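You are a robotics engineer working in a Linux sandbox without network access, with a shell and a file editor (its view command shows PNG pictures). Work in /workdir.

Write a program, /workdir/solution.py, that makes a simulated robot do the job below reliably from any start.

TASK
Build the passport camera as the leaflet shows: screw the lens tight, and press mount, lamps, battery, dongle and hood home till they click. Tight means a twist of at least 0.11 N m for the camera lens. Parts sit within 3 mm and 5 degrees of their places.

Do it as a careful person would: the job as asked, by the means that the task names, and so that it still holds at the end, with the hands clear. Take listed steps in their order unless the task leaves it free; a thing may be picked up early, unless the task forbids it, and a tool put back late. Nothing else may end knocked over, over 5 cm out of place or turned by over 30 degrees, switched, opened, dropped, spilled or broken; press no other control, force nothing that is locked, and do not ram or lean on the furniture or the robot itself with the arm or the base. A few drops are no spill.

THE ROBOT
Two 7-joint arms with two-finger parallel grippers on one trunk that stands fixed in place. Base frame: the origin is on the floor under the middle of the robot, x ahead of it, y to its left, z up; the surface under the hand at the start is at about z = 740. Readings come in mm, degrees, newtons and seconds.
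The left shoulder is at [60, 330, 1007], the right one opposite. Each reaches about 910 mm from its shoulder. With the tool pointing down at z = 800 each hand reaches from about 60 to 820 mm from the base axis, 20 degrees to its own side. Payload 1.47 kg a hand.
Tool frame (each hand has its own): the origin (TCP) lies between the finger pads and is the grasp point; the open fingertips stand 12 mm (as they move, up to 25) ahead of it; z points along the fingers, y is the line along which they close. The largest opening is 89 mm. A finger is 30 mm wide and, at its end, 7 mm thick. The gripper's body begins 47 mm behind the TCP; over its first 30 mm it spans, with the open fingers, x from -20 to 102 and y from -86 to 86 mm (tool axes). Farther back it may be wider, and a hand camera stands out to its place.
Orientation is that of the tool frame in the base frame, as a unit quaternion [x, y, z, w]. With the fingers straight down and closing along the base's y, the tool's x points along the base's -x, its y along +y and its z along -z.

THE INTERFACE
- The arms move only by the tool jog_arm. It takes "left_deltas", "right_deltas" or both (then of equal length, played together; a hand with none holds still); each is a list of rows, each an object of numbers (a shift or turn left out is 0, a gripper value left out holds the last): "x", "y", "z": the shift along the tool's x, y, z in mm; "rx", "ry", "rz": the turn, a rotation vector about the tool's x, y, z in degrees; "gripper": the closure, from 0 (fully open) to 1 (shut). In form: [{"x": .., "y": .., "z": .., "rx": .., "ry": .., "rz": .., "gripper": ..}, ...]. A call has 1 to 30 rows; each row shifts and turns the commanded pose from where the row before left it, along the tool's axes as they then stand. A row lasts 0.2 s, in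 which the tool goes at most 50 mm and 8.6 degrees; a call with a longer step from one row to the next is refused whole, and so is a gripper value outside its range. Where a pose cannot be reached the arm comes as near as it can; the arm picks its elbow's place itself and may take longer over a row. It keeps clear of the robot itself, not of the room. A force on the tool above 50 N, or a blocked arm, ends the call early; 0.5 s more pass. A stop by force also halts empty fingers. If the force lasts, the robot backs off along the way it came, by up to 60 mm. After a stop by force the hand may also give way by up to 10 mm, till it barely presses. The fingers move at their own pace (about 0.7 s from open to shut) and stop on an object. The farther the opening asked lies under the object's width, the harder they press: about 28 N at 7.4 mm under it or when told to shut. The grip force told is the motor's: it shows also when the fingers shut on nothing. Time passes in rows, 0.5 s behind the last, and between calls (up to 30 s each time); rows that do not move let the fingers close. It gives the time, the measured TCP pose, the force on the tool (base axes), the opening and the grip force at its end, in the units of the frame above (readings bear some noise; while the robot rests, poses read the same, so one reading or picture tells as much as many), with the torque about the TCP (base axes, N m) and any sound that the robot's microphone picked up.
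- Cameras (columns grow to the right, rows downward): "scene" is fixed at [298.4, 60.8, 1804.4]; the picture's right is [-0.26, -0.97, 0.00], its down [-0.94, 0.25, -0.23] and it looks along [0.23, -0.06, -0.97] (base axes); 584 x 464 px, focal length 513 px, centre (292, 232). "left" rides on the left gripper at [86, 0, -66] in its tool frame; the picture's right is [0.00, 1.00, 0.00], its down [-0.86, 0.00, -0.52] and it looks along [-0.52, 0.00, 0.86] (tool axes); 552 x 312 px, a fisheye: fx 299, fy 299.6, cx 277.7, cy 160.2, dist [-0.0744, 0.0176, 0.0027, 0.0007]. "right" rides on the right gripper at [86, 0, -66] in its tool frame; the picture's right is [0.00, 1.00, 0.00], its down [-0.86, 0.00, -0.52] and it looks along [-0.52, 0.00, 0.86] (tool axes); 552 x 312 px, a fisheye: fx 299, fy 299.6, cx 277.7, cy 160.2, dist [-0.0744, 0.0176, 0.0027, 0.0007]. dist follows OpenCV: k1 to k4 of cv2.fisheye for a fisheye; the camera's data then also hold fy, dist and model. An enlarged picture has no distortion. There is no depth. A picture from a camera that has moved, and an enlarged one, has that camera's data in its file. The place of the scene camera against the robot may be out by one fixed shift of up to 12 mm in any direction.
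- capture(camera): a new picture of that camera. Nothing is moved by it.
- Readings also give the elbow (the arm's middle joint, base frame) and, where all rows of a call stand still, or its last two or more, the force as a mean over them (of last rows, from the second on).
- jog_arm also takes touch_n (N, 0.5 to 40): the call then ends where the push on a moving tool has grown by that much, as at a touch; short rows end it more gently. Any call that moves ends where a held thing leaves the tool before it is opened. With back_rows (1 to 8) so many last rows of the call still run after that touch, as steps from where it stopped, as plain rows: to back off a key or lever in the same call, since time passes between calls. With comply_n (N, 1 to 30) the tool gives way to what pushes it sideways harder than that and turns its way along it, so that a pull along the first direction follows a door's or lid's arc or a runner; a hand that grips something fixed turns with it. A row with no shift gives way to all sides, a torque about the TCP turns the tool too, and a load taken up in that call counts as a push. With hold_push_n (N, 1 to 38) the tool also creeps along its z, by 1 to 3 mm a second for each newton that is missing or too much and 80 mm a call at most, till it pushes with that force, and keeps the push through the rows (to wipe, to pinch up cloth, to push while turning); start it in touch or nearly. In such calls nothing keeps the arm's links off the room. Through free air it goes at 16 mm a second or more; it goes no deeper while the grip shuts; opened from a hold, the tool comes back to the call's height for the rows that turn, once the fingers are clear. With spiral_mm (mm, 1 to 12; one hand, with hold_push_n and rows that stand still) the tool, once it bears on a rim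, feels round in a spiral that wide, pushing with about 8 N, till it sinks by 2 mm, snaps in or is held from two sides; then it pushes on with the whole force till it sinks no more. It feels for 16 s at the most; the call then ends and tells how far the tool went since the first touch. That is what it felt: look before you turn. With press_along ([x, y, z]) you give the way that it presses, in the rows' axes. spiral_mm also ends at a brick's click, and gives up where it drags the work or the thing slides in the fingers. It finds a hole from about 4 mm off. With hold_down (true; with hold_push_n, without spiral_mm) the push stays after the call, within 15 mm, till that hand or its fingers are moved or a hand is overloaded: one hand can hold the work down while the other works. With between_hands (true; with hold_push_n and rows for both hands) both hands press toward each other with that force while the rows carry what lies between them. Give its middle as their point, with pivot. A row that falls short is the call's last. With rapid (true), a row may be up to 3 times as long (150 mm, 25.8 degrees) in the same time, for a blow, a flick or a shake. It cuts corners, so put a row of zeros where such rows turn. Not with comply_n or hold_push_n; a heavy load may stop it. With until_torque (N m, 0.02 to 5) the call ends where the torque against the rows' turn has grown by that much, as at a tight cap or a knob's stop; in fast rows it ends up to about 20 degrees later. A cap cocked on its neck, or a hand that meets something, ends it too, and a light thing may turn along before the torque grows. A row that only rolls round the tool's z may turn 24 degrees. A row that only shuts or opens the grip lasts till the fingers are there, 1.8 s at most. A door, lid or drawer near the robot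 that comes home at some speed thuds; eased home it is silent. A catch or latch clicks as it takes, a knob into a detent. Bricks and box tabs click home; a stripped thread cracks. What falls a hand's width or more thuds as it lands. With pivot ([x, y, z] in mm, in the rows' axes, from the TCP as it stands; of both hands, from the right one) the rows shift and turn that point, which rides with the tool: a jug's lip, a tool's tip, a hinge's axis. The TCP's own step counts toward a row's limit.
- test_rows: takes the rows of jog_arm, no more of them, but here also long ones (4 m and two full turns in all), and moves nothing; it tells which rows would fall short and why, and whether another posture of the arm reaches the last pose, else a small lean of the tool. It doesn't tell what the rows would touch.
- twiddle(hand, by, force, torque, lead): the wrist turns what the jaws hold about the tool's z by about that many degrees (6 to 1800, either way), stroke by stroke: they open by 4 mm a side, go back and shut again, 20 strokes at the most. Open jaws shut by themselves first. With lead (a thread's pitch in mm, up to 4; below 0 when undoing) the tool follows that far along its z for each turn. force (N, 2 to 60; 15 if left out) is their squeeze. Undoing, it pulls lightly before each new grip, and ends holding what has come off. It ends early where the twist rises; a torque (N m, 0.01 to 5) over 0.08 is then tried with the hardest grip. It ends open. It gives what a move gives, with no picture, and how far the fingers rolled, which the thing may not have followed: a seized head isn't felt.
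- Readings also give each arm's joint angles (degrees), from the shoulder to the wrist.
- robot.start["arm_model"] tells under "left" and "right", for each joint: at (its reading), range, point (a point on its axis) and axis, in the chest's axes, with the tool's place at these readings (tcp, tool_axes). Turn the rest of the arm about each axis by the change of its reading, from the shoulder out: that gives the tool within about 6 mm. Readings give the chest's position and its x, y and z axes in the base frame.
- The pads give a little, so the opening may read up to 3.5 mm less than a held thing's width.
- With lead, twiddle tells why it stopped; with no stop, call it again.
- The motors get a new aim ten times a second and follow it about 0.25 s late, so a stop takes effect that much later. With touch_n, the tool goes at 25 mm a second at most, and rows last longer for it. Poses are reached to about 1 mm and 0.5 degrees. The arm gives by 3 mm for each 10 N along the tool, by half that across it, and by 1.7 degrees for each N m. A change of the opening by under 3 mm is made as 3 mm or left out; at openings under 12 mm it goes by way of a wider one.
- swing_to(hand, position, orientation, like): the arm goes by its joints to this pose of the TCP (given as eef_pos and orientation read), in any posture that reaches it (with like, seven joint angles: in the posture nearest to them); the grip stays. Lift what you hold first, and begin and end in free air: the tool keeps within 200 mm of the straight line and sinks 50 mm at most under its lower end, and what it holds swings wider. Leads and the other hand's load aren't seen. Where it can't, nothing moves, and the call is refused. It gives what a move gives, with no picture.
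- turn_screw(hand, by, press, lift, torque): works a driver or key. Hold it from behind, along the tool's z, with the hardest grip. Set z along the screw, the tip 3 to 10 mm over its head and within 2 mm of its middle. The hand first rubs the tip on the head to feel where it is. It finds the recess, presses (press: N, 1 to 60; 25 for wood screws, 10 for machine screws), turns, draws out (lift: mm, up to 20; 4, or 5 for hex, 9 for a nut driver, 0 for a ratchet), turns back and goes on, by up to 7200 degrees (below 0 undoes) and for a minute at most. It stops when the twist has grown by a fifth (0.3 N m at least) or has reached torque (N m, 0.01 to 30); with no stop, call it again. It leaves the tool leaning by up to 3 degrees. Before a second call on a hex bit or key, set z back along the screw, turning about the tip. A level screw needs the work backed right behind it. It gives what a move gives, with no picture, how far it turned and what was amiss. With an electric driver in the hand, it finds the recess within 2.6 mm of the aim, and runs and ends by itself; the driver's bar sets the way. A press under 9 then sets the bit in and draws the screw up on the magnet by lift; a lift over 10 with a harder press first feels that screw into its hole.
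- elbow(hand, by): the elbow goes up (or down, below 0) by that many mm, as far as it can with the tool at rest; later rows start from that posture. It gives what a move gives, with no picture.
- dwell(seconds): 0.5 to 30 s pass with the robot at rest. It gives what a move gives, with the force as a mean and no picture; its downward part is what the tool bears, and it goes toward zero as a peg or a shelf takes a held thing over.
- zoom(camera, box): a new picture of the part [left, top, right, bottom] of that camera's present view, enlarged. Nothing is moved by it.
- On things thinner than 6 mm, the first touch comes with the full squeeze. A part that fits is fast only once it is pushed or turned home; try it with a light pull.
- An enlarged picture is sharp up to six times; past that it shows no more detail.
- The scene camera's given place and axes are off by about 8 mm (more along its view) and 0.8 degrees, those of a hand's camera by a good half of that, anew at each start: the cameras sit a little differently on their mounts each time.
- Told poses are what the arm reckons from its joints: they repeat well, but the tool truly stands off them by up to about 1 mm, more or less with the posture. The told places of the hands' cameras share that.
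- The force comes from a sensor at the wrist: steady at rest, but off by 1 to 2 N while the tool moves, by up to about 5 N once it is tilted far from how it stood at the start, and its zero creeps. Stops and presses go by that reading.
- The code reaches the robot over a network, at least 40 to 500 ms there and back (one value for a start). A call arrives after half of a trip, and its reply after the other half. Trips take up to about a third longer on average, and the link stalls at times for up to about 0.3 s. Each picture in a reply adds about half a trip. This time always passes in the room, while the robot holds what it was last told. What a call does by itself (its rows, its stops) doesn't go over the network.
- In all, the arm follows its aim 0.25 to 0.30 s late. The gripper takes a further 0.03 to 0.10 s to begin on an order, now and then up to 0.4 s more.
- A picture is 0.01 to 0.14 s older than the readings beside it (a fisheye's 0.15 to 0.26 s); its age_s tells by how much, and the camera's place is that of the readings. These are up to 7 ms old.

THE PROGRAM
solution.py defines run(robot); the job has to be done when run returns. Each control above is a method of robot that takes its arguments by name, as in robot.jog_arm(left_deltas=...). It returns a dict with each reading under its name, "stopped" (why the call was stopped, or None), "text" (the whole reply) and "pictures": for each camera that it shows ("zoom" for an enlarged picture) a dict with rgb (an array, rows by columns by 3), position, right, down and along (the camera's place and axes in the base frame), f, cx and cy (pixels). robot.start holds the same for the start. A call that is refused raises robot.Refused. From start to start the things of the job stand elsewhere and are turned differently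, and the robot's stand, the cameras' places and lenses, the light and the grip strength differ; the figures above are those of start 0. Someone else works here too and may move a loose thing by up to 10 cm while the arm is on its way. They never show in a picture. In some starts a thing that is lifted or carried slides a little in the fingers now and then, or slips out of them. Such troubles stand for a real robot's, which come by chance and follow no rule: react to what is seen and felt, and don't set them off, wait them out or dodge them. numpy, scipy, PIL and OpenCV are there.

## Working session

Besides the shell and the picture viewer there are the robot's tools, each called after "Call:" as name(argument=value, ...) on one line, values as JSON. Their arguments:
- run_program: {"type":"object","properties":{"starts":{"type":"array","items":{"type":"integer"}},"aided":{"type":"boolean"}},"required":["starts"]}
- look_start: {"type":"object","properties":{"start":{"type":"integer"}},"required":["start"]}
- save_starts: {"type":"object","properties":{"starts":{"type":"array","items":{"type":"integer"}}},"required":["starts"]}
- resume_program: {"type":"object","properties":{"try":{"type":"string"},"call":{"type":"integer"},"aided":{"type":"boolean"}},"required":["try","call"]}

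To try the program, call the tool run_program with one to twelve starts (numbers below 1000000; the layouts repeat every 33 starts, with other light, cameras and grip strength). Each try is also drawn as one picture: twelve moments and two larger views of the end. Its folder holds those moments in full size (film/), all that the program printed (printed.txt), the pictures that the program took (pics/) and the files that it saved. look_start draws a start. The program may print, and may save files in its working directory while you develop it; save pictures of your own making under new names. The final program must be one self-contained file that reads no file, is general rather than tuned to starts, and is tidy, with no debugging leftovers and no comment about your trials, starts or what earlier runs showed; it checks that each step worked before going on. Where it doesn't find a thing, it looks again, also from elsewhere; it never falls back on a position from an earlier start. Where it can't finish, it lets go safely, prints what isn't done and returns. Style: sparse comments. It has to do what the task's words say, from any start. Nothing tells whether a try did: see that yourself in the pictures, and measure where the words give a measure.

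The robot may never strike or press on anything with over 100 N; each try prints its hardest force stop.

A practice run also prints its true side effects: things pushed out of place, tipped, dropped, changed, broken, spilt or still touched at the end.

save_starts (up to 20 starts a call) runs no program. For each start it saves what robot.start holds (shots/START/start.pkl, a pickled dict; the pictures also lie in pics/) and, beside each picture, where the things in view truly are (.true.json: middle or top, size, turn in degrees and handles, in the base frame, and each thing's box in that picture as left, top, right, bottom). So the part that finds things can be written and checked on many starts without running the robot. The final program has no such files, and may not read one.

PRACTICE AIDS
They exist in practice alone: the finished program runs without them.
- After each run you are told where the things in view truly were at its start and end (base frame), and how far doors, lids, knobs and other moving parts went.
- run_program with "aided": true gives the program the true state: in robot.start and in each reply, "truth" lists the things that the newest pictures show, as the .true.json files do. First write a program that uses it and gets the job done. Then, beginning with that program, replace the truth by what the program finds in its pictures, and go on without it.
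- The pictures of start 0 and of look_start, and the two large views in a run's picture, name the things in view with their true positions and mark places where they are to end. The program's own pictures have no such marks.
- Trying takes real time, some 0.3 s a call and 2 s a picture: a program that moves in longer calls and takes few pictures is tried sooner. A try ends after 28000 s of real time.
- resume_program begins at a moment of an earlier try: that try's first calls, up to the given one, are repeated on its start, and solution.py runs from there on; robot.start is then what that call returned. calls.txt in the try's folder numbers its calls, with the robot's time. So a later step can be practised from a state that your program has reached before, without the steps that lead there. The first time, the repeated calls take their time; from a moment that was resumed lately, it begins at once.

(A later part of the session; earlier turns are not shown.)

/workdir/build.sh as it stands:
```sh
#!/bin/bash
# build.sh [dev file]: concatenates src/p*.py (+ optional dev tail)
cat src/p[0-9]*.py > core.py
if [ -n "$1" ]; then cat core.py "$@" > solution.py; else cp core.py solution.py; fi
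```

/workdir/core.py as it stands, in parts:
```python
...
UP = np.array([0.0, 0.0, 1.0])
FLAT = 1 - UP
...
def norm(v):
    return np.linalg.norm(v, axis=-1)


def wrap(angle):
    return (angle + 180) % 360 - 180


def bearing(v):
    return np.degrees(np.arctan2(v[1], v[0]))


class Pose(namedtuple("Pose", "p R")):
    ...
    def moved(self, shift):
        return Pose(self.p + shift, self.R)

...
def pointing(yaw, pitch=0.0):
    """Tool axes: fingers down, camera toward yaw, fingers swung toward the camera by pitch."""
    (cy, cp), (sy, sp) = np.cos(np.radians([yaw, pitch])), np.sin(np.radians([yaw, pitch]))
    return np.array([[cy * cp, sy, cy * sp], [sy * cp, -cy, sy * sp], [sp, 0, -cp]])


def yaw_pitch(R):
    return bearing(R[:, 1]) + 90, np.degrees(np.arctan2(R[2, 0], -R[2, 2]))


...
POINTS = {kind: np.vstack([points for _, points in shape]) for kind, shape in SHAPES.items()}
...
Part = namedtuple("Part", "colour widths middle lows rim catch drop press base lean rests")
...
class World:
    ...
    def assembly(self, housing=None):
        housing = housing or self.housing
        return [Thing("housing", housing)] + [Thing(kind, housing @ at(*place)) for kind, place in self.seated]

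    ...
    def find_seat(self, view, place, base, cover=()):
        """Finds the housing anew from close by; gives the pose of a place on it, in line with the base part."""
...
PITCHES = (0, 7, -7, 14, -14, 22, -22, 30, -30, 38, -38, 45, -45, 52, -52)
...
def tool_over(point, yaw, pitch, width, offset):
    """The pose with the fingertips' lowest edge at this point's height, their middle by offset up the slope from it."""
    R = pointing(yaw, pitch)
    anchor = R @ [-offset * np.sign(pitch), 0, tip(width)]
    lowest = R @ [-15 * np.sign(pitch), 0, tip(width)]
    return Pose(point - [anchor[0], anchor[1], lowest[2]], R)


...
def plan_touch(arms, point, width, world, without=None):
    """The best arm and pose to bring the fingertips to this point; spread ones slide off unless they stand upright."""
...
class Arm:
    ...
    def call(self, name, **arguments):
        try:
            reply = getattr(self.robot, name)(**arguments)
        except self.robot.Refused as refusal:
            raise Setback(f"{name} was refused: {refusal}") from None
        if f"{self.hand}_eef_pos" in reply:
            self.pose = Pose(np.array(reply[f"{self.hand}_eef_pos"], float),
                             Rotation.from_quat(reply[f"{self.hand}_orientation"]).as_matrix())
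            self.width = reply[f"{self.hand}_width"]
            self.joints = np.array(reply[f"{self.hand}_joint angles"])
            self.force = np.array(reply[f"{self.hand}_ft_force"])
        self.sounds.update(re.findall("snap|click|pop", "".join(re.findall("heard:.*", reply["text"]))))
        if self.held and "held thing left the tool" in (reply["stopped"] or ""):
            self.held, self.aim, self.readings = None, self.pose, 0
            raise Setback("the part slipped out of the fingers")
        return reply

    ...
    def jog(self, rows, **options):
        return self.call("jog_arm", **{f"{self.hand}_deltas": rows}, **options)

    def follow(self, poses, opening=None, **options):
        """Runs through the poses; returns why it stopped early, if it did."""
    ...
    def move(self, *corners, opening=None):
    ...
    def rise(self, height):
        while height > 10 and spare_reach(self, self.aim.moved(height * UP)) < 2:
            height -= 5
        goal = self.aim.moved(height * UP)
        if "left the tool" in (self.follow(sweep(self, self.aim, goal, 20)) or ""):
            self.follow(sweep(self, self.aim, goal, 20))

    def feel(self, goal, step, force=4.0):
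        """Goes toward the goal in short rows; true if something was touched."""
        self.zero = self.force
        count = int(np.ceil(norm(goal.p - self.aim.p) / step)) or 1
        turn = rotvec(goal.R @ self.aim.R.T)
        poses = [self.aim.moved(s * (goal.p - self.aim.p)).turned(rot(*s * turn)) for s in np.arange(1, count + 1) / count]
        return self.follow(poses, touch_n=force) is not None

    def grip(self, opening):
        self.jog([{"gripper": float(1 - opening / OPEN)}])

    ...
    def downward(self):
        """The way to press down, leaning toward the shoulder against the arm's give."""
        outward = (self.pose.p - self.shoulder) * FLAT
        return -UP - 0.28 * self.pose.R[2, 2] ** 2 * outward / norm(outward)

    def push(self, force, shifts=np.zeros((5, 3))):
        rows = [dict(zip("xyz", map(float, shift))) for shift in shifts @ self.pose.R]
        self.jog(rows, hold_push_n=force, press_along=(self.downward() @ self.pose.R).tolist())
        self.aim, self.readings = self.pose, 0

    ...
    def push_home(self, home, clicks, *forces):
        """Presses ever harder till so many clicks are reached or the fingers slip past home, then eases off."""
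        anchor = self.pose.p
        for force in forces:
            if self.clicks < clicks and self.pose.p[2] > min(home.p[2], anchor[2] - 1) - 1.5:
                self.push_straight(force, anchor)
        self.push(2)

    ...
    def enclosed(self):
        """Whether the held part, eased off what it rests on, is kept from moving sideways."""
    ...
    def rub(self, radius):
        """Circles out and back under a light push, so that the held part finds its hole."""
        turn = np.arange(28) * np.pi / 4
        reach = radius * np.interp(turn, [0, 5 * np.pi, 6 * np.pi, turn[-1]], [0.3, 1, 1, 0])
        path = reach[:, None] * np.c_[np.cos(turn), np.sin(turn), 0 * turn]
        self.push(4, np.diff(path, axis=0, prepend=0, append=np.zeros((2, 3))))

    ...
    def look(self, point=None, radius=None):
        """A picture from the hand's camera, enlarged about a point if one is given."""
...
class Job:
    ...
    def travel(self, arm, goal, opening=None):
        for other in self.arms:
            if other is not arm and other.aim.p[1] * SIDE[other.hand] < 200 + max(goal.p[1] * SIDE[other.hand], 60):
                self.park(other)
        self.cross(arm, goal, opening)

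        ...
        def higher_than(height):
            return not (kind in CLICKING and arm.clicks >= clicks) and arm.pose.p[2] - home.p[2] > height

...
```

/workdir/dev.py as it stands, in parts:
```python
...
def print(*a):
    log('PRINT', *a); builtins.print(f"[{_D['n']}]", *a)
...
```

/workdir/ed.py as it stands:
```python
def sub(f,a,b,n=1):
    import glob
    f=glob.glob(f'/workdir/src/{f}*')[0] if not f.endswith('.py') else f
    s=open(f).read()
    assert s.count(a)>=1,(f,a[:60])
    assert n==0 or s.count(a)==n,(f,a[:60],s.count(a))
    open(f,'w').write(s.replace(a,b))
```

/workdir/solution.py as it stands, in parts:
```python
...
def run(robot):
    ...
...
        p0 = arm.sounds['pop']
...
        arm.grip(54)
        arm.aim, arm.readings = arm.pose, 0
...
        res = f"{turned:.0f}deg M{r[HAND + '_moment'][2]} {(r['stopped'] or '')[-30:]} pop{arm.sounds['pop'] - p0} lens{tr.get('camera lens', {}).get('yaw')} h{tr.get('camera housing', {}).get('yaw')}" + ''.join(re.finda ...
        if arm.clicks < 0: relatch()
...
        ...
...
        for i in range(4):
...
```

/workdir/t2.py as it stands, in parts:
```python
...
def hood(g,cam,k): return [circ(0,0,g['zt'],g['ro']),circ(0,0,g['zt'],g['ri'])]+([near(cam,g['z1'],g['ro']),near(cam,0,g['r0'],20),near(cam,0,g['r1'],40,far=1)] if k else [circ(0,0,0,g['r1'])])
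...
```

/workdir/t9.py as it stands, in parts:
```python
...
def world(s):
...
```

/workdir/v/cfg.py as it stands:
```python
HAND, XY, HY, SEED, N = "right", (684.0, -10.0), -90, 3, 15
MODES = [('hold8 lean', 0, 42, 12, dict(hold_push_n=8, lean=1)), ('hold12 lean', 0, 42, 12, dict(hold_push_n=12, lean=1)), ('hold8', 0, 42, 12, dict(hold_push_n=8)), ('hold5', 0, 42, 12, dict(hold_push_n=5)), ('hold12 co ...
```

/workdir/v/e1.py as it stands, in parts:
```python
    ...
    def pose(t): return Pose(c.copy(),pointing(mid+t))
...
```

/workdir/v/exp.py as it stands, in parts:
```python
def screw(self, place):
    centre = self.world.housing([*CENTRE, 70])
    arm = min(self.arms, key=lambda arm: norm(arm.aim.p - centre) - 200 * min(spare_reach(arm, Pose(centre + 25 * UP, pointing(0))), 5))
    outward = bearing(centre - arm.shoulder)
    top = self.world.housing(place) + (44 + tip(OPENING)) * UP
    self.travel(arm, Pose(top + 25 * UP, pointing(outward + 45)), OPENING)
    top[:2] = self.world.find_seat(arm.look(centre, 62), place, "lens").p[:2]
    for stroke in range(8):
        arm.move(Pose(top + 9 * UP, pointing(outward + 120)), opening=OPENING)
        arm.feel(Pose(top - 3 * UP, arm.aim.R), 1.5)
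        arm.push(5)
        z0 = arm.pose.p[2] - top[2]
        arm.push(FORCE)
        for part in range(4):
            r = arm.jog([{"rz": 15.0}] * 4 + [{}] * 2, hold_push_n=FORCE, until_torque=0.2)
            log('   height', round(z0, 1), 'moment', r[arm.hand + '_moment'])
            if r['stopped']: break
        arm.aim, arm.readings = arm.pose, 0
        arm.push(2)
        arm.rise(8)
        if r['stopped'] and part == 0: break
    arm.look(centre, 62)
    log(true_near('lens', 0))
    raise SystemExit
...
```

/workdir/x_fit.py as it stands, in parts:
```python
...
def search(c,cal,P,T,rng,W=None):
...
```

Call:
resume_program(try="029_start6", call=378, aided=true)

```text
start 6: the program ran to its end; ended at 2152 s after 759 calls; force stops 0; side effects: none; picture: runs/040_start6/film.png
truly, at the start (base frame, mm): camera housing middle [684.0, -40.0, 760.0], turned -90.0 degrees; sensor board middle [626.0, 175.0, 756.0], turned -77.0 degrees; lens filter middle [424.0, 161.0, 745.0], turned 13.0 degrees; lens mount middle [725.0, 289.0, 747.0], turned -70.0 degrees; camera lens middle [538.0, 70.0, 762.0], turned 44.0 degrees; lens hood middle [833.0, 272.0, 752.0], turned -152.0 degrees; iris emitter middle [789.0, -99.0, 750.0], turned -22.0 degrees; flash pod middle [535.0, -149.0, 750.0], turned -25.0 degrees; flash pod middle [665.0, -236.0, 750.0], turned -12.0 degrees; flash pod middle [593.0, -405.0, 750.0], turned 87.0 degrees; iris emitter middle [742.0, -248.0, 750.0], turned 12.0 degrees; flash pod middle [782.0, -203.0, 750.0], turned 177.0 degrees; flash pod middle [661.0, -395.0, 750.0], turned -94.0 degrees; flash pod middle [762.0, -444.0, 750.0], turned -41.0 degrees; camera battery middle [546.0, -31.0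, 751.0], turned -19.0 degrees; signing dongle middle [556.0, -321.0, 746.0], turned -37.0 degrees
truly, at the end (base frame, mm): camera housing middle [684.0, -39.0, 760.0], turned -90.0 degrees; sensor board middle [684.0, -10.0, 772.0], turned -90.0 degrees; lens mount middle [684.0, -10.0, 777.0], turned -90.0 degrees; camera lens middle [684.0, -10.0, 803.0], turned 180.0 degrees; lens hood middle [833.0, 272.0, 752.0], turned -152.0 degrees; iris emitter middle [684.0, -69.0, 777.0], turned -22.0 degrees; flash pod middle [624.0, -10.0, 777.0], turned -25.0 degrees; flash pod middle [642.0, 33.0, 777.0], turned 131.0 degrees; iris emitter middle [684.0, 51.0, 777.0], turned 43.0 degrees; flash pod middle [642.0, -52.0, 777.0], turned -65.0 degrees; flash pod middle [726.0, 33.0, 777.0], turned 5.0 degrees; camera battery middle [714.0, -127.0, 777.0], turned -90.0 degrees; signing dongle middle [639.0, -128.0, 788.0], turned 90.0 degrees; leaflet middle [926.0, -39.0, 873.0], turned -92.0 degrees; board rest middle [616.0, 217.0, 745.0], turned -77.0 degrees; dongle stand middle [759.0, -315.0, 747.0], turned -90.0 degrees
['000:3']
hold8 lean pops close/stroke/open [0, 1, 0] of 30 F 222343222221201132013121022221 {'pop': 1, 'snap': 1} [([683.0, -10.0, 803.0], 180.0)]
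hold12 lean pops close/stroke/open [0, 0, 0] of 30 F 422210223342024314252302201152 {'pop': 1, 'snap': 1} [([683.0, -10.0, 803.0], -180.0)]
hold8 pops close/stroke/open [0, 0, 0] of 30 F 6431046367156365564476555453545 {'pop': 1, 'snap': 1} [([684.0, -10.0, 803.0], 179.0)]
hold5 pops close/stroke/open [0, 0, 0] of 30 F 511242333225323152312123123332 {'pop': 1, 'snap': 1} [([684.0, -10.0, 803.0], 179.0)]
hold12 comply pops close/stroke/open [0, 0, 0] of 30 F 310121114412044212421222011231 {'pop': 1, 'snap': 1} [([684.0, -10.0, 803.0], 180.0)]
```

```bash
cd /workdir && cat > v/expD.py <<'E'


def run(robot):
    arm = Arm(robot, HAND, Counter())
    rng = np.random.default_rng(SEED)
    c = np.array([*XY, 810.0])
    out = bearing(c - arm.shoulder)
    arm.move(Pose(c + 55 * UP, pointing(out + 108)), opening=54)
    arm.feel(Pose(c, pointing(out + 108)), 4, 5)
    def relatch():
        yaw = min((HY + 45, HY + 225), key=lambda y: abs(wrap(y - out)))
        arm.move(Pose(c, pointing(yaw)), opening=56)
        home = tool_over(c * FLAT + 778 * UP, yaw, 0, 56, 15)
        arm.feel(home.moved(-4 * UP), 1.5)
        arm.push(5)
        arm.push_home(home, 0, 10, 18, 24, 28, 32, 35, 38, 38)
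        arm.rise(8)
    def stroke(step, n, torque):
        y0 = out + 108 * np.sign(step)
        arm.move(Pose(c + rng.uniform(-0.5, 0.5, 3) * FLAT, pointing(y0)), opening=54)
        p0 = arm.sounds['pop']
        arm.grip(40)
        r = arm.jog([{"rz": step}] * n, hold_push_n=12, press_along=(arm.downward() @ arm.pose.R).tolist(), **({'until_torque': torque} if torque else {}))
        turned = (y0 - yaw_pitch(arm.pose.R)[0]) * np.sign(step) % 360
        arm.grip(54)
        arm.aim, arm.readings = arm.pose, 0
        r2 = arm.call('dwell', seconds=0.5)
        tr = {t['name']: t for t in r2.get('truth', [])}
        if 'camera lens' in tr and norm(np.subtract(tr['camera lens']['centre'][:2], c[:2])) > 1: c[:2] = tr['camera lens']['centre'][:2]
        res = f"{turned:.0f}deg M{r[HAND + '_moment'][2]} {(r['stopped'] or '')[-30:]} pop{arm.sounds['pop'] - p0} lens{tr.get('camera lens', {}).get('yaw')} h{tr.get('camera housing', {}).get('yaw')}" + ''.join(re.findall('heard:.*', r['text']))
        if arm.clicks < 0: relatch()
        return res, bool(r['stopped'])
    for i in range(7):
        res, stop = stroke(7, 30, 0.12); print(res)
        if stop: break
    for step, tq in ((4, 0.12), (7, 0.12), (7, 0.18), (12, 0.12)):
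        print('step', step, tq)
        for i in range(4):
            stroke(-8 - i, 6, None)
            print('  ', stroke(step, 120 // step, tq)[0])
    arm.move(Pose(c, pointing(out + 45)), opening=54)
    r = arm.call("twiddle", hand=HAND, by=600, force=3, torque=0.18, lead=1.0)
    print(r['stopped'], re.findall('rolled.*', r['text']), dict(arm.sounds))
E
./build.sh v/cfg.py v/expD.py
```

```text
(no output)
```

Call:
resume_program(try="029_start6", call=378, aided=true)

```text
start 6: the program crashed; ended at 890 s after 74 calls; force stops 0; side effects: none; picture: runs/041_start6/film.png
truly, at the start (base frame, mm): camera housing middle [684.0, -40.0, 760.0], turned -90.0 degrees; sensor board middle [626.0, 175.0, 756.0], turned -77.0 degrees; lens filter middle [424.0, 161.0, 745.0], turned 13.0 degrees; lens mount middle [725.0, 289.0, 747.0], turned -70.0 degrees; camera lens middle [538.0, 70.0, 762.0], turned 44.0 degrees; lens hood middle [833.0, 272.0, 752.0], turned -152.0 degrees; iris emitter middle [789.0, -99.0, 750.0], turned -22.0 degrees; flash pod middle [535.0, -149.0, 750.0], turned -25.0 degrees; flash pod middle [665.0, -236.0, 750.0], turned -12.0 degrees; flash pod middle [593.0, -405.0, 750.0], turned 87.0 degrees; iris emitter middle [742.0, -248.0, 750.0], turned 12.0 degrees; flash pod middle [782.0, -203.0, 750.0], turned 177.0 degrees; flash pod middle [661.0, -395.0, 750.0], turned -94.0 degrees; flash pod middle [762.0, -444.0, 750.0], turned -41.0 degrees; camera battery middle [546.0, -31.0, 751.0], turned -19.0 degrees; signing dongle middle [556.0, -321.0, 746.0], turned -37.0 degrees
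truly, at the end (base frame, mm): camera housing middle [657.0, -37.0, 760.0], turned -154.0 degrees; sensor board middle [684.0, -24.0, 772.0], turned -155.0 degrees; lens filter middle [684.0, -23.0, 784.0], turned -84.0 degrees; lens mount middle [684.0, -24.0, 778.0], turned -154.0 degrees; camera lens middle [684.0, -24.0, 803.0], turned 171.0 degrees; lens hood middle [833.0, 272.0, 752.0], turned -152.0 degrees; iris emitter middle [630.0, -50.0, 777.0], turned -86.0 degrees; flash pod middle [658.0, 30.0, 777.0], turned -89.0 degrees; flash pod middle [665.0, -81.0, 777.0], turned -62.0 degrees; flash pod middle [704.0, 33.0, 777.0], turned 67.0 degrees; iris emitter middle [738.0, 3.0, 777.0], turned -21.0 degrees; flash pod middle [711.0, -78.0, 777.0], turned 127.0 degrees; flash pod middle [628.0, -4.0, 777.0], turned -129.0 degrees; flash pod middle [741.0, -43.0, 777.0], turned -59.0 degrees; camera battery middle [592.0, -103.0, 777.0], turned -154.0 degrees; signing dongle middle [559.0, -35.0, 788.0], turned 26.0 degrees
210deg M0.0  pop0 lens179.0 h-90.0
112deg M-0.04 d pose is now the measured one pop0 lens83.0 h-90.0
step 4 0.12
   114deg M0.0 d pose is now the measured one pop1 lens15.0 h-90.0heard: pop
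   52deg M0.03 d pose is now the measured one pop0 lens17.0 h-90.0
   83deg M-0.04 d pose is now the measured one pop0 lens0.0 h-90.0
   120deg M0.0  pop0 lens-56.0 h-90.0
step 7 0.12
   118deg M0.0  pop0 lens-124.0 h-90.0
Traceback (most recent call last):
  File "solution.py", line 1801, in run
    stroke(-8 - i, 6, None)
    ~~~~~~^^^^^^^^^^^^^^^^^
  File "solution.py", line 1782, in stroke
    arm.move(Pose(c + rng.uniform(-0.5, 0.5, 3) * FLAT, pointing(y0)), opening=54)
    ~~~~~~~~^^^^^^^^^^^^^^^^^^^^^^^^^^^^^^^^^^^^^^^^^^^^^^^^^^^^^^^^^^^^^^^^^^^^^^
  File "solution.py", line 1230, in move
    raise Shortfall(f"the {self.hand} hand did not get there")
<run_path>.Shortfall: the right hand did not get there
```

```bash
cd /workdir; head -16 runs/041_start6/printed.txt | cut -c1-200; cat runs/041_start6/calls.txt | tail -76 | cut -c1-150 | sed -n '1,76p' | awk 'NR>52'
```

```text
210deg M0.0  pop0 lens179.0 h-90.0
112deg M-0.04 d pose is now the measured one pop0 lens83.0 h-90.0
step 4 0.12
   114deg M0.0 d pose is now the measured one pop1 lens15.0 h-90.0heard: pop
   52deg M0.03 d pose is now the measured one pop0 lens17.0 h-90.0
   83deg M-0.04 d pose is now the measured one pop0 lens0.0 h-90.0
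   120deg M0.0  pop0 lens-56.0 h-90.0
step 7 0.12
   118deg M0.0  pop0 lens-124.0 h-90.0
Traceback (most recent call last):
  File "solution.py", line 1801, in run
    stroke(-8 - i, 6, None)
429 837.6 s jog_arm
430 839.3 s jog_arm
431 840.7 s jog_arm
432 841.8 s dwell
433 847.3 s jog_arm
434 848.4 s jog_arm
435 849.6 s jog_arm
436 856.1 s jog_arm
437 857.5 s jog_arm
438 858.6 s dwell
439 862.5 s jog_arm
440 863.5 s jog_arm
441 865.0 s jog_arm
442 866.8 s jog_arm
443 868.2 s jog_arm
444 869.2 s dwell
445 875.2 s jog_arm
446 876.3 s jog_arm
447 877.8 s jog_arm
448 882.1 s jog_arm
449 883.5 s jog_arm
450 884.6 s dwell
451 889.1 s jog_arm
452 890.2 s jog_arm
```

```bash
cd /workdir && cat > v/expE.py <<'E'


def run(robot):
    s = robot.start
    print(s['right_eef_pos'], s['right_width'], s['right_ft_force'], s['right_moment'], s['stopped'])
    arm = Arm(robot, "right", Counter())
    arm.grip(54)
    r = arm.call('dwell', seconds=0.5)
    print(np.round(arm.pose.p, 1), yaw_pitch(arm.pose.R), arm.width, arm.force, [(t['name'], t['centre'], t['yaw']) for t in r['truth'] if t['name'] in ('camera lens', 'lens mount', 'camera housing')])
E
./build.sh v/expE.py
```

```text
(no output)
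```

Call:
resume_program(try="041_start6", call=448, aided=true)

```text
start 6: the program ran to its end; ended at 886 s after 3 calls; force stops 0; side effects: none; picture: runs/042_start6/film.png
truly, at the start (base frame, mm): camera housing middle [684.0, -40.0, 760.0], turned -90.0 degrees; sensor board middle [626.0, 175.0, 756.0], turned -77.0 degrees; lens filter middle [424.0, 161.0, 745.0], turned 13.0 degrees; lens mount middle [725.0, 289.0, 747.0], turned -70.0 degrees; camera lens middle [538.0, 70.0, 762.0], turned 44.0 degrees; lens hood middle [833.0, 272.0, 752.0], turned -152.0 degrees; iris emitter middle [789.0, -99.0, 750.0], turned -22.0 degrees; flash pod middle [535.0, -149.0, 750.0], turned -25.0 degrees; flash pod middle [665.0, -236.0, 750.0], turned -12.0 degrees; flash pod middle [593.0, -405.0, 750.0], turned 87.0 degrees; iris emitter middle [742.0, -248.0, 750.0], turned 12.0 degrees; flash pod middle [782.0, -203.0, 750.0], turned 177.0 degrees; flash pod middle [661.0, -395.0, 750.0], turned -94.0 degrees; flash pod middle [762.0, -444.0, 750.0], turned -41.0 degrees; camera battery middle [546.0, -31.0, 751.0], turned -19.0 degrees; signing dongle middle [556.0, -321.0, 746.0], turned -37.0 degrees
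truly, at the end (base frame, mm): camera housing middle [684.0, -40.0, 760.0], turned -90.0 degrees; sensor board middle [684.0, -10.0, 772.0], turned -89.0 degrees; lens mount middle [683.0, -10.0, 777.0], turned -89.0 degrees; camera lens middle [683.0, -10.0, 802.0], turned -124.0 degrees; lens hood middle [833.0, 272.0, 752.0], turned -152.0 degrees; iris emitter middle [684.0, -70.0, 777.0], turned -22.0 degrees; flash pod middle [726.0, -52.0, 777.0], turned 2.0 degrees; flash pod middle [641.0, 32.0, 777.0], turned 131.0 degrees; iris emitter middle [683.0, 50.0, 777.0], turned 43.0 degrees; flash pod middle [744.0, -10.0, 777.0], turned -169.0 degrees; flash pod middle [641.0, -52.0, 777.0], turned -65.0 degrees; flash pod middle [726.0, 33.0, 777.0], turned 5.0 degrees; camera battery middle [714.0, -128.0, 777.0], turned -89.0 degrees; signing dongle middle [639.0, -128.0, 788.0], turned 90.0 degrees; leaflet middle [926.0, -39.0, 873.0], turned -92.0 degrees; board rest middle [616.0, 217.0, 745.0], turned -77.0 degrees
[683.7, -10.4, 806.9] 41.5 [0.6, 0.2, 12.4] [-0.01, -0.04, 0.0] None
[683.7 -10.3 806.9] (np.float64(16.682415083124738), np.float64(0.4869696553027494)) 54.1 [-0.3  0.5  0.1] [('camera housing', [684.0, -40.0, 760.0], -90.0), ('lens mount', [683.0, -10.0, 777.0], -89.0), ('camera lens', [683.0, -10.0, 802.0], -124.0)]
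```

```bash
cd /workdir && cat > v/expE.py <<'E'


def run(robot):
    s = robot.start
    print(s['right_eef_pos'], s['right_width'], s['right_ft_force'], s['right_moment'], s['stopped'], s['right_joint angles'], yaw_pitch(Rotation.from_quat(s['right_orientation']).as_matrix()))
    print([(t['name'], t['centre'], t['yaw']) for t in s.get('truth', []) if t['name'] in ('camera lens', 'lens mount', 'camera housing')])
E
./build.sh v/expE.py; ls runs/041_start6 runs/041_start6/film
```

```text
runs/041_start6:
calls.txt
film
film.png
printed.txt
solution.py

runs/041_start6/film:
00_0s.png
01_41s.png
02_74s.png
03_118s.png
04_150s.png
05_221s.png
06_280s.png
07_391s.png
08_485s.png
09_667s.png
10_785s.png
11_890s.png
```

Call:
resume_program(try="041_start6", call=450, aided=true)

```text
start 6: the program ran to its end; ended at 885 s after 0 calls; force stops 0; side effects: none; picture: runs/043_start6/film.png
truly, at the start (base frame, mm): camera housing middle [684.0, -40.0, 760.0], turned -90.0 degrees; sensor board middle [626.0, 175.0, 756.0], turned -77.0 degrees; lens filter middle [424.0, 161.0, 745.0], turned 13.0 degrees; lens mount middle [725.0, 289.0, 747.0], turned -70.0 degrees; camera lens middle [538.0, 70.0, 762.0], turned 44.0 degrees; lens hood middle [833.0, 272.0, 752.0], turned -152.0 degrees; iris emitter middle [789.0, -99.0, 750.0], turned -22.0 degrees; flash pod middle [535.0, -149.0, 750.0], turned -25.0 degrees; flash pod middle [665.0, -236.0, 750.0], turned -12.0 degrees; flash pod middle [593.0, -405.0, 750.0], turned 87.0 degrees; iris emitter middle [742.0, -248.0, 750.0], turned 12.0 degrees; flash pod middle [782.0, -203.0, 750.0], turned 177.0 degrees; flash pod middle [661.0, -395.0, 750.0], turned -94.0 degrees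; flash pod middle [762.0, -444.0, 750.0], turned -41.0 degrees; camera battery middle [546.0, -31.0, 751.0], turned -19.0 degrees; signing dongle middle [556.0, -321.0, 746.0], turned -37.0 degrees
truly, at the end (base frame, mm): camera housing middle [684.0, -40.0, 760.0], turned -90.0 degrees; sensor board middle [684.0, -10.0, 772.0], turned -89.0 degrees; lens mount middle [683.0, -10.0, 777.0], turned -89.0 degrees; camera lens middle [683.0, -10.0, 802.0], turned -124.0 degrees; lens hood middle [833.0, 272.0, 752.0], turned -152.0 degrees; iris emitter middle [684.0, -70.0, 777.0], turned -22.0 degrees; flash pod middle [726.0, -52.0, 777.0], turned 2.0 degrees; flash pod middle [641.0, 32.0, 777.0], turned 131.0 degrees; iris emitter middle [683.0, 50.0, 777.0], turned 43.0 degrees; flash pod middle [744.0, -10.0, 777.0], turned -169.0 degrees; flash pod middle [641.0, -52.0, 777.0], turned -65.0 degrees; flash pod middle [726.0, 33.0, 777.0], turned 5.0 degrees; camera battery middle [714.0, -128.0, 777.0], turned -89.0 degrees; signing dongle middle [639.0, -128.0, 788.0], turned 90.0 degrees; leaflet middle [926.0, -39.0, 873.0], turned -92.0 degrees; board rest middle [616.0, 217.0, 745.0], turned -77.0 degrees
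[683.7, -10.4, 807.0] 54.1 [-0.4, 0.2, 0.1] [-0.02, -0.05, -0.01] None [25.5, 58.4, 3.1, 54.7, -2.7, 66.4, 11.5] (np.float64(16.682415083124738), np.float64(0.4869696553027494))
[('camera housing', [684.0, -40.0, 760.0], -90.0), ('lens mount', [683.0, -10.0, 777.0], -89.0), ('camera lens', [683.0, -10.0, 802.0], -124.0)]
```

Call:
resume_program(try="041_start6", call=451, aided=true)

```text
start 6: the program ran to its end; ended at 889 s after 0 calls; force stops 0; side effects: pc mount is still touched; picture: runs/044_start6/film.png
truly, at the start (base frame, mm): camera housing middle [684.0, -40.0, 760.0], turned -90.0 degrees; sensor board middle [626.0, 175.0, 756.0], turned -77.0 degrees; lens filter middle [424.0, 161.0, 745.0], turned 13.0 degrees; lens mount middle [725.0, 289.0, 747.0], turned -70.0 degrees; camera lens middle [538.0, 70.0, 762.0], turned 44.0 degrees; lens hood middle [833.0, 272.0, 752.0], turned -152.0 degrees; iris emitter middle [789.0, -99.0, 750.0], turned -22.0 degrees; flash pod middle [535.0, -149.0, 750.0], turned -25.0 degrees; flash pod middle [665.0, -236.0, 750.0], turned -12.0 degrees; flash pod middle [593.0, -405.0, 750.0], turned 87.0 degrees; iris emitter middle [742.0, -248.0, 750.0], turned 12.0 degrees; flash pod middle [782.0, -203.0, 750.0], turned 177.0 degrees; flash pod middle [661.0, -395.0, 750.0], turned -94.0 degrees; flash pod middle [762.0, -444.0, 750.0], turned -41.0 degrees; camera battery middle [546.0, -31.0, 751.0], turned -19.0 degrees; signing dongle middle [556.0, -321.0, 746.0], turned -37.0 degrees
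truly, at the end (base frame, mm): camera housing middle [657.0, -36.0, 760.0], turned -153.0 degrees; sensor board middle [684.0, -22.0, 772.0], turned -154.0 degrees; lens mount middle [684.0, -22.0, 777.0], turned -155.0 degrees; camera lens middle [684.0, -22.0, 802.0], turned 170.0 degrees; lens hood middle [833.0, 272.0, 752.0], turned -152.0 degrees; iris emitter middle [631.0, -49.0, 777.0], turned -85.0 degrees; flash pod middle [666.0, -79.0, 777.0], turned -61.0 degrees; iris emitter middle [738.0, 5.0, 777.0], turned -21.0 degrees; flash pod middle [711.0, -76.0, 777.0], turned 128.0 degrees; flash pod middle [627.0, -4.0, 777.0], turned -128.0 degrees; flash pod middle [741.0, -41.0, 777.0], turned -58.0 degrees; camera battery middle [593.0, -102.0, 777.0], turned -153.0 degrees; signing dongle middle [559.0, -36.0, 788.0], turned 27.0 degrees; leaflet middle [926.0, -39.0, 873.0], turned -92.0 degrees; board rest middle [616.0, 217.0, 745.0], turned -77.0 degrees; dongle stand middle [759.0, -315.0, 747.0], turned -90.0 degrees
[680.4, -10.2, 796.1] 59.5 [1.4, 2.5, -0.5] [0.01, 0.04, 0.41] None [33.5, 60.4, -12.8, 53.5, 12.3, 67.8, 102.6] (np.float64(-80.34395381851311), np.float64(-0.14213872608865166))
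[('camera housing', [657.0, -36.0, 760.0], -153.0), ('lens mount', [684.0, -22.0, 777.0], -155.0), ('camera lens', [684.0, -22.0, 802.0], 170.0)]
```

```bash
cd /workdir && cat > v/expE.py <<'E'


def run(robot):
    for rows in ([{}], [{"z": -1}], [{"gripper": 1 - 54 / 88.8}], [{"rz": 3}], [{"rz": 3, "gripper": 1 - 54 / 88.8}], [{"rz": 7}] * 2, [{"rz": 7}] * 2):
        s = robot.jog_arm(right_deltas=rows)
        print(rows[0], s['right_eef_pos'], s['right_width'], s['right_ft_force'], s['stopped'])
    print(s['text'][:900])
E
./build.sh v/expE.py
```

```text
(no output)
```

Call:
resume_program(try="041_start6", call=450)

```text
start 6: the program ran to its end; ended at 892 s after 7 calls; force stops 0; side effects: pc mount is still touched; picture: runs/045_start6/film.png
truly, at the start (base frame, mm): camera housing middle [684.0, -40.0, 760.0], turned -90.0 degrees; sensor board middle [626.0, 175.0, 756.0], turned -77.0 degrees; lens filter middle [424.0, 161.0, 745.0], turned 13.0 degrees; lens mount middle [725.0, 289.0, 747.0], turned -70.0 degrees; camera lens middle [538.0, 70.0, 762.0], turned 44.0 degrees; lens hood middle [833.0, 272.0, 752.0], turned -152.0 degrees; iris emitter middle [789.0, -99.0, 750.0], turned -22.0 degrees; flash pod middle [535.0, -149.0, 750.0], turned -25.0 degrees; flash pod middle [665.0, -236.0, 750.0], turned -12.0 degrees; flash pod middle [593.0, -405.0, 750.0], turned 87.0 degrees; iris emitter middle [742.0, -248.0, 750.0], turned 12.0 degrees; flash pod middle [782.0, -203.0, 750.0], turned 177.0 degrees; flash pod middle [661.0, -395.0, 750.0], turned -94.0 degrees; flash pod middle [762.0, -444.0, 750.0], turned -41.0 degrees; camera battery middle [546.0, -31.0, 751.0], turned -19.0 degrees; signing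 dongle middle [556.0, -321.0, 746.0], turned -37.0 degrees
truly, at the end (base frame, mm): camera housing middle [684.0, -41.0, 760.0], turned -92.0 degrees; sensor board middle [686.0, -12.0, 772.0], turned -92.0 degrees; lens mount middle [685.0, -11.0, 777.0], turned -92.0 degrees; camera lens middle [685.0, -11.0, 802.0], turned -127.0 degrees; lens hood middle [833.0, 272.0, 752.0], turned -152.0 degrees; iris emitter middle [683.0, -71.0, 777.0], turned -24.0 degrees; flash pod middle [726.0, -56.0, 777.0], turned 0.0 degrees; flash pod middle [645.0, 33.0, 777.0], turned 129.0 degrees; iris emitter middle [688.0, 49.0, 777.0], turned 40.0 degrees; flash pod middle [746.0, -14.0, 777.0], turned -171.0 degrees; flash pod middle [730.0, 29.0, 777.0], turned 2.0 degrees; camera battery middle [710.0, -131.0, 777.0], turned -92.0 degrees; signing dongle middle [635.0, -127.0, 788.0], turned 88.0 degrees; leaflet middle [926.0, -39.0, 873.0], turned -92.0 degrees; board rest middle [616.0, 217.0, 745.0], turned -77.0 degrees; dongle stand middle [759.0, -315.0, 747.0], turned -90.0 degrees
{} [683.7, -10.4, 807.0] 54.1 [-0.4, 0.4, 0.2] None
{'z': -1} [680.9, -10.3, 799.9] 54.4 [0.3, 0.4, 3.9] None
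{'gripper': 0.3918918918918919} [680.9, -10.2, 799.8] 54.4 [-0.2, 0.1, 4.4] None
{'rz': 3} [681.6, -10.9, 799.7] 54.4 [0.7, 0.7, 4.2] None
{'rz': 3, 'gripper': 0.3918918918918919} [681.5, -10.9, 799.7] 54.4 [-0.2, 0.6, 3.8] None
{'rz': 7} [680.5, -10.4, 796.7] 54.4 [-0.4, 1.3, -0.4] None
{'rz': 7} [681.1, -11.5, 796.1] 60.9 [2.3, 2.6, 0.1] None
time_s: 891.6
left_eef_pos: [329.4, 529.9, 960.9]
left_orientation: [0.967, 0.256, 0.001, -0.001]
left_ft_force: [-1.0, -0.5, -0.2]
left_moment: [0.09, -0.14, -0.01]
left_width: 59.2
left_grasp_force: 0.0
left_joint angles: [-4.6, -29.9, -28.3, 142.5, -15.2, 65.0, 6.6]
left_elbow: [-47.1, 346.0, 1283.9]
right_eef_pos: [681.1, -11.5, 796.1]
right_orientation: [0.99, -0.142, -0.002, -0.002]
right_ft_force: [2.3, 2.6, 0.1]
right_moment: [-0.09, 0.06, 0.87]
right_width: 60.9
right_grasp_force: 25.7
right_joint angles: [28.3, 59.0, -2.4, 55.3, 2.6, 65.8, 42.3]
right_elbow: [306.0, -200.0, 1112.9]
right joints allow a turn about the tool's z of: [140.0, -230.0]
chest position: [0.0, -0.0, 1006.9]
chest axes: [[1.0, 0.0, -0.0001], [0.0, 1.0, -0.0001], [0.0001, 0.0001, 1.0]]
```

```bash
cd /workdir && for d in runs/019_* runs/02[0-9]_*; do [ -f $d/log.txt ] && echo -n "$(basename $d): " && grep -o "fingers rolled: [-0-9.]*" $d/log.txt | awk '{printf "%s ", $3; s+=$3} END {print "= " s}'; done | grep -v ": = $"
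```

```text
019_start10: 600.0 472.0 1.0 = 1073
019_start11: 600.0 453.0 2.0 = 1055
019_start4: 240.0 600.0 189.0 1.0 = 1030
019_start8: 600.0 471.0 1.0 = 1072
020_start12: 600.0 390.0 83.0 1.0 = 1074
020_start14: 600.0 308.0 157.0 1.0 = 1066
020_start15: 600.0 109.0 360.0 1.0 = 1070
020_start16: 600.0 468.0 1.0 = 1069
020_start17: 600.0 462.0 1.0 = 1063
020_start18: 600.0 478.0 1.0 = 1079
020_start19: 220.0 600.0 247.0 1.0 = 1068
023_start0: 600.0 461.0 1.0 = 1062
024_start13: 230.0 600.0 233.0 1.0 = 1064
024_start7: 600.0 111.0 339.0 1.0 = 1051
025_start1: 350.0 600.0 107.0 1.0 = 1058
025_start2: 600.0 484.0 1.0 = 1085
025_start3: 600.0 476.0 1.0 = 1077
025_start5: 600.0 461.0 1.0 = 1062
029_start12: 600.0 458.0 1.0 = 1059
029_start14: 600.0 462.0 1.0 = 1063
029_start16: 600.0 477.0 1.0 = 1078
029_start5: 600.0 462.0 1.0 = 1063
029_start6: 570.0 495.0 1.0 = 1066
029_start9: 600.0 452.0 1.0 = 1053
```

```bash
cd /workdir && cat > t50.py <<'E'
import glob,re,numpy as np
for f in sorted(glob.glob('runs/*/log.txt')):
    if int(f[5:8])<19: continue
    L=open(f).read().split('\n'); cur=None
    for i,l in enumerate(L):
        m=re.search(r'==== INSTALL (\w+)',l)
        if m: cur=m[1]
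        m=re.search(r'-> <([-\d.]+),([-\d.]+),([-\d.]+) .* hold .* at <([-\d.]+),([-\d.]+),([-\d.]+) .*?TRUE \[([\d.-]+), ([\d.-]+), ([\d.-]+)\].*?z\[([\d.]+),.*TRUE \[([\d.-]+), ([\d.-]+), [\d.-]+\] yaw([-\d.]+)',l)
        if m and cur=='lens':
            v=list(map(float,m.groups())); a=np.radians(v[12]); seat=np.array(v[10:12])-30*np.array([np.cos(a),np.sin(a)])
            est=np.array(v[3:6])-v[0:3]; true=np.array([v[6]-seat[0],v[7]-seat[1],(v[9]+v[8]-22)/2-778.3])
            nxt=' '.join(L[i+1:i+4])
            print(f[5:-8], 'err', np.round(true-est,1), 'POP' if 'pop' in nxt else '', 'TOUCH' if 'TOUCH' in nxt else '')
E
python t50.py
```

```text
019_start10 err [ 0.2 -0.2  0.3]  TOUCH
019_start11 err [ 0.5 -0.4 -0.1]  
019_start4 err [-1.1 -0.3  0.2]  TOUCH
019_start8 err [-0.4 -0.3  0.3]  
020_start12 err [0.  1.2 0.7]  
020_start14 err [-0.1 -0.6  0.3]  
020_start15 err [-0.8 -0.8 -0.2]  
020_start16 err [-0.7  0.2  0.1]  
020_start17 err [-0.6  0.2 -0.4]  TOUCH
020_start17 err [-0.6 -0.   0.2]  
020_start18 err [0.1 0.1 0.6]  TOUCH
020_start18 err [0.2 0.4 0.3]  
020_start19 err [-0.   0.2  0.4]  TOUCH
023_start0 err [0.5 0.8 0.4]  
024_start13 err [-0.6 -0.  -0.3]  
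024_start16 err [-0.5  0.3 -0.7]  TOUCH
024_start16 err [-0.2 -0.2  0.1] POP TOUCH
024_start16 err [-0.9 -0.2 -0.3]  
024_start16 err [-0.2  0.8  0.2]  TOUCH
024_start16 err [2.4 5.5 2.9]  
024_start16 err [3.  4.5 8.8]  
024_start7 err [ 1.1 -1.1  0.2]  
025_start1 err [-0.2  0.3  0.1]  
025_start2 err [0.5 0.5 0.5]  
025_start3 err [-0.6  1.2  0.6]  
025_start5 err [ 0.2 -0.   0.1]  TOUCH
029_start12 err [ 0.   0.1 -0.1]  TOUCH
029_start14 err [ 0.2 -1.1 -0.3]  
029_start16 err [ 0.3 -0.2  0.6]  
029_start5 err [0.7 0.2 0.5]  TOUCH
029_start6 err [-1.3 -0.1 -1.1]  TOUCH
029_start9 err [ 0.3 -0.8  0.3]  
030_start6 err [-0.3  0.4  0.6] POP TOUCH
```

```bash
cd /workdir && cat > v/expF.py <<'E'


def run(robot):
    arm = Arm(robot, "right", Counter())
    def truth():
        r = arm.call('dwell', seconds=0.5)
        t = {t['name']: t for t in r['truth']}
        return t['camera lens'], t.get('lens mount', {})
    def show(tag):
        l, m = truth()
        return f"{tag} {l['centre']} t{l['tilt']} m{m.get('centre', [0] * 3)[2]} {dict(arm.sounds)}"
    c = np.array([683.9, -10.2, 0])
    z = 833.6 - 795 + 778.3
    for off in [(0, 0), (1, 0), (0, -1.3), (-1.6, 0), (0, 2), (2.5, 0), (0, -3)]:
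        arm.move(Pose(c + [*off, z + 12], arm.aim.R))
        arm.feel(Pose(c + [*off, z + 7], arm.aim.R), 1.5)
        at_ = np.round(arm.pose.p - c - z * UP, 1)
        arm.grip(49)
        line = f"{off} {at_} " + show('released')
        arm.rise(45)
        home = tool_over(c + (778.6 + 44) * UP, 16, 0, 29, 15)
        arm.move(home.moved(10 * UP), opening=29)
        arm.feel(home.moved(-4 * UP), 1.5)
        arm.push(5)
        h = arm.pose.p[2] - home.p[2]
        line += f" h{h:.1f}"
        if h > 4.5:
            arm.rub(3)
            line += f" rubbed h{arm.pose.p[2] - home.p[2]:.1f}"
        arm.push(2)
        arm.rise(12)
        print(line, show('|'))
        l, m = truth()
        arm.move(Pose(c + 860 * UP, pointing(16)), opening=56)
        zz = z + l['centre'][2] - 800.5
        arm.feel(Pose(c + zz * UP, pointing(16)), 4, 5)
        arm.grip(34)
        zz = arm.pose.p[2]
        for i in range(4): arm.follow([arm.aim.moved(1.5 * UP)])
        arm.rise(8)
        l, m = truth()
        z = arm.pose.p[2] - (l['centre'][2] - 800.5)
        if arm.clicks < 0:
            print('popped at lift', show('')); return
E
./build.sh v/expF.py
```

```text
(no output)
```

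Call:
resume_program(try="029_start6", call=368, aided=true)

```text
start 6: the program ran to its end; ended at 891 s after 148 calls; force stops 0; side effects: pc lens is still touched; picture: runs/046_start6/film.png
truly, at the start (base frame, mm): camera housing middle [684.0, -40.0, 760.0], turned -90.0 degrees; sensor board middle [626.0, 175.0, 756.0], turned -77.0 degrees; lens filter middle [424.0, 161.0, 745.0], turned 13.0 degrees; lens mount middle [725.0, 289.0, 747.0], turned -70.0 degrees; camera lens middle [538.0, 70.0, 762.0], turned 44.0 degrees; lens hood middle [833.0, 272.0, 752.0], turned -152.0 degrees; iris emitter middle [789.0, -99.0, 750.0], turned -22.0 degrees; flash pod middle [535.0, -149.0, 750.0], turned -25.0 degrees; flash pod middle [665.0, -236.0, 750.0], turned -12.0 degrees; flash pod middle [593.0, -405.0, 750.0], turned 87.0 degrees; iris emitter middle [742.0, -248.0, 750.0], turned 12.0 degrees; flash pod middle [782.0, -203.0, 750.0], turned 177.0 degrees; flash pod middle [661.0, -395.0, 750.0], turned -94.0 degrees; flash pod middle [762.0, -444.0, 750.0], turned -41.0 degrees; camera battery middle [546.0, -31.0, 751.0], turned -19.0 degrees; signing dongle middle [556.0, -321.0, 746.0], turned -37.0 degrees
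truly, at the end (base frame, mm): camera housing middle [683.0, -40.0, 760.0], turned -90.0 degrees; sensor board middle [683.0, -11.0, 772.0], turned -89.0 degrees; lens filter middle [682.0, -10.0, 783.0], turned -24.0 degrees; lens mount middle [683.0, -10.0, 777.0], turned -90.0 degrees; camera lens middle [676.0, -13.0, 817.0], turned -49.0 degrees; lens hood middle [833.0, 272.0, 752.0], turned -152.0 degrees; iris emitter middle [683.0, -70.0, 777.0], turned -21.0 degrees; flash pod middle [623.0, -11.0, 777.0], turned -25.0 degrees; flash pod middle [726.0, -52.0, 777.0], turned 2.0 degrees; flash pod middle [640.0, 32.0, 777.0], turned 132.0 degrees; iris emitter middle [682.0, 50.0, 777.0], turned 43.0 degrees; flash pod middle [743.0, -10.0, 777.0], turned -168.0 degrees; flash pod middle [641.0, -53.0, 777.0], turned -64.0 degrees; flash pod middle [725.0, 32.0, 777.0], turned 5.0 degrees; camera battery middle [714.0, -128.0, 777.0], turned -89.0 degrees; signing dongle middle [639.0, -129.0, 788.0], turned 91.0 degrees
(0, 0) [ 0.  -0.3  7.1] released [684.0, -10.0, 804.0] t0 m777.0 {} h2.7 | [684.0, -10.0, 804.0] t0 m777.0 {}
(1, 0) [ 1.1 -0.6  7.1] released [684.0, -10.0, 804.0] t0 m777.0 {} h2.8 | [684.0, -10.0, 804.0] t0 m777.0 {}
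(0, -1.3) [ 0.6 -1.3  7.8] released [683.0, -10.0, 804.0] t0 m777.0 {} h2.5 | [683.0, -10.0, 804.0] t0 m777.0 {}
(-1.6, 0) [-1.9  0.2  7.3] released [678.0, -10.0, 805.0] t6 m777.0 {} h3.8 | [683.0, -10.0, 804.0] t0 m777.0 {}
(0, 2) [0.2 2.  7. ] released [684.0, -5.0, 805.0] t6 m777.0 {} h3.3 | [685.0, -2.0, 804.0] t13 m777.0 {}
(2.5, 0) [ 1.9 -0.7  6.6] released [674.0, -14.0, 804.0] t13 m777.0 {} h3.9 | [674.0, -14.0, 804.0] t13 m777.0 {}
(0, -3) [-0.4 -2.7  6.7] released [675.0, -15.0, 804.0] t13 m777.0 {} h3.7 | [676.0, -15.0, 804.0] t13 m777.0 {}
```

```bash
cd /workdir && cp -r src v/src_029 && cat > e21.py <<'E'
from ed import sub
sub('p2', '"mount": Part("blue", (52, 52), 4, (1.8,), 11, 2, 0, (19, 14),', '"mount": Part("blue", (52, 52), 4, (1.8,), 11, 2, 0, (56, 8),')
sub('p2', '5.5, 3, 4.3, (29, 44)', '5.5, 3, 7, (29, 44)')
sub('p5', '''def plan_touch(arms, point, width, world, without=None):''', '''def plan_touch(arms, point, width, world, without=None, yaws=range(0, 360, 15)):''')
sub('p5', '''for yaw, pitch in product(range(0, 360, 15), PITCHES[:11])''', '''for yaw, pitch in product(yaws, PITCHES[:11])''')
sub('p6', '''    def rise(self, height):''', '''    def true_up(self, point):
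        """Takes out what is left of a sideways miss."""
        for _ in range(3):
            miss = (point - self.pose.p) * FLAT
            if norm(miss) > 0.5:
                self.follow([self.aim.moved(miss)])

    def rise(self, height):''')
sub('p6', '''    def twiddle(self, degrees, torque):''', '''    def run_in(self, degrees):
        """Screws what is between the fingers, under a push that keeps its base seated; true if it ran freely."""
        opening = self.width
        self.grip(0)
        stopped = self.jog([{"rz": 12, "z": 12 / 360}] * (degrees // 12), hold_push_n=10, until_torque=0.25,
                           press_along=(self.downward() @ self.pose.R).tolist())["stopped"]
        self.grip(opening)
        self.aim, self.readings = self.pose, 0
        return not stopped

    def twiddle(self, degrees, torque):''')
sub('p7', '''so it is let go just before.
            if arm.feel(home.moved(part.drop * UP), 1.5) and higher_than(part.drop + 0.5):
                arm.push(4)
                arm.rub(radius)
            return not higher_than(part.rim + 2)
''', '''so it is let go just above.
            if not arm.feel(home.moved(part.drop * UP), 1.5):
                arm.true_up(home.p)
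            return not higher_than(part.drop + 1.5)
''')
sub('p7', '''        return not higher_than((part.rim + part.catch) / 2) or arm.enclosed()''',
 '''        return not higher_than(part.rim - 0.7 if kind == "filter" else (part.rim + part.catch) / 2) or arm.enclosed()''')
sub('p7', '''        plan = plan_touch(self.arms, seat + face * UP, opening, world)
''', '''        # The mount is pressed by the two corners that have no pin, which stay free under the lens and hood.
        yaws = bearing(world.housing.R[:, 0]) + np.array([45, 225]) if kind == "mount" else range(0, 360, 15)
        plan = plan_touch(self.arms, seat + face * UP, opening, world, yaws=yaws)
''')
sub('p7', '''        self.travel(arm, plan.grip.moved(25 * UP), opening)
        home = plan.grip.moved((world.find_seat(arm.look(seat, 85), place, None).p - seat) * FLAT)
        arm.move(home.moved((part.rim + 5) * UP))
        if arm.feel(home.moved(-4 * UP), 1.5):
''', '''        top = max(thing.pose(POINTS[thing.kind])[:, 2].max() for thing in world.assembly()[1:]
                  if norm((thing.pose.p - seat) * FLAT) < 10)
        clear = top + 25 - seat[2] - face
        self.travel(arm, plan.grip.moved(clear * UP), opening)
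        home = plan.grip.moved((world.find_seat(arm.look(seat, 85), place, None).p - seat) * FLAT)
        arm.move(home.moved(min(clear, clear - 20 + part.rim) * UP))
        if arm.feel(home.moved(-4 * UP), 1.5):
''')
E
grep -n "def assembly" -A8 src/p4*; grep -n "def find_seat" -A32 src/p4*
```

```text
127:    def assembly(self, housing=None):
128-        housing = housing or self.housing
129-        return [Thing("housing", housing)] + [Thing(kind, housing @ at(*place)) for kind, place in self.seated]
130-
131-    def pieces(self, things):
132-        return [piece for thing in things for piece in thing.pieces()]
133-
134-    def scenery(self):
135-        return self.pieces(self.assembly()) + self.leaflet
220:    def find_seat(self, view, place, base, cover=()):
221-        """Finds the housing anew from close by; gives the pose of a place on it, in line with the base part."""
222-        cover = [*view.front, *cover]
223-        housing, share = refit(view, "housing", self.housing, [3, 3, 0.7, 0, 0, 1], before=self.pieces(self.assembly()[1:]) + cover)
224-        if share < 0.35:
225-            raise Setback("the housing is not where it was")
226-        self.housing = housing.moved((TABLE - housing.p[2]) * UP)
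227-        seat, assembly = housing @ at(*place), self.assembly(housing)
228-        for rank, thing in enumerate(assembly[1:], 1):
229-            if thing.kind == base:
230-                pose, share = fit_pose(view, base, thing.pose, [1, 1, 2 if base == "lens" else 0.2, 0, 0, 0.5], 1.5,
231-                                       behind=self.pieces(assembly[:rank]), before=self.pieces(assembly[rank + 1:]) + cover)
232-                if share > 0.4:
233-                    seat = seat.moved((pose.p - thing.pose.p) * FLAT)
234-        return seat
235-
236-    def find_leaflet(self, views):
237-        """Its foot is the long straight border with paper behind it and none before it."""
238-        plan = plan_view(views, TABLE)
239-        housing = plan.paint(Thing("housing", self.housing).pieces(), tuple(plan.size))
240-        housing = cv2.dilate(housing, np.ones((5, 5))) > 0
241-        paper = np.float32(plan.colours(1)["white"] * ~housing)
242-        bare = np.float32(np.maximum(plan.colours(1)["table"], housing))
243-        grid = np.moveaxis(np.mgrid[-180:130:2, -560:560:4, 0:1][..., 0], 0, -1)
244-        best = (0.3, None)
245-        for yaw in np.arange(-30, 30.1, 1.0):
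246-            frame = at(800, 0, TABLE, yaw)
247-            u = np.float32(plan.project(frame(grid)))
248-            behind, before = (cv2.blur(cv2.remap(m, u, None, cv2.INTER_LINEAR), (1, 5)) for m in (paper, bare))
249-            _, score, _, (j, i) = cv2.minMaxLoc(cv2.blur(behind[6:] * before[:-6], (85, 1)))
250-            if score > best[0]:
251-                best = (score, (frame, grid[i + 3, 0, 0], j, 1 - before[min(i + 8, len(grid) - 1)]))
252-        if best[1] is None:
```

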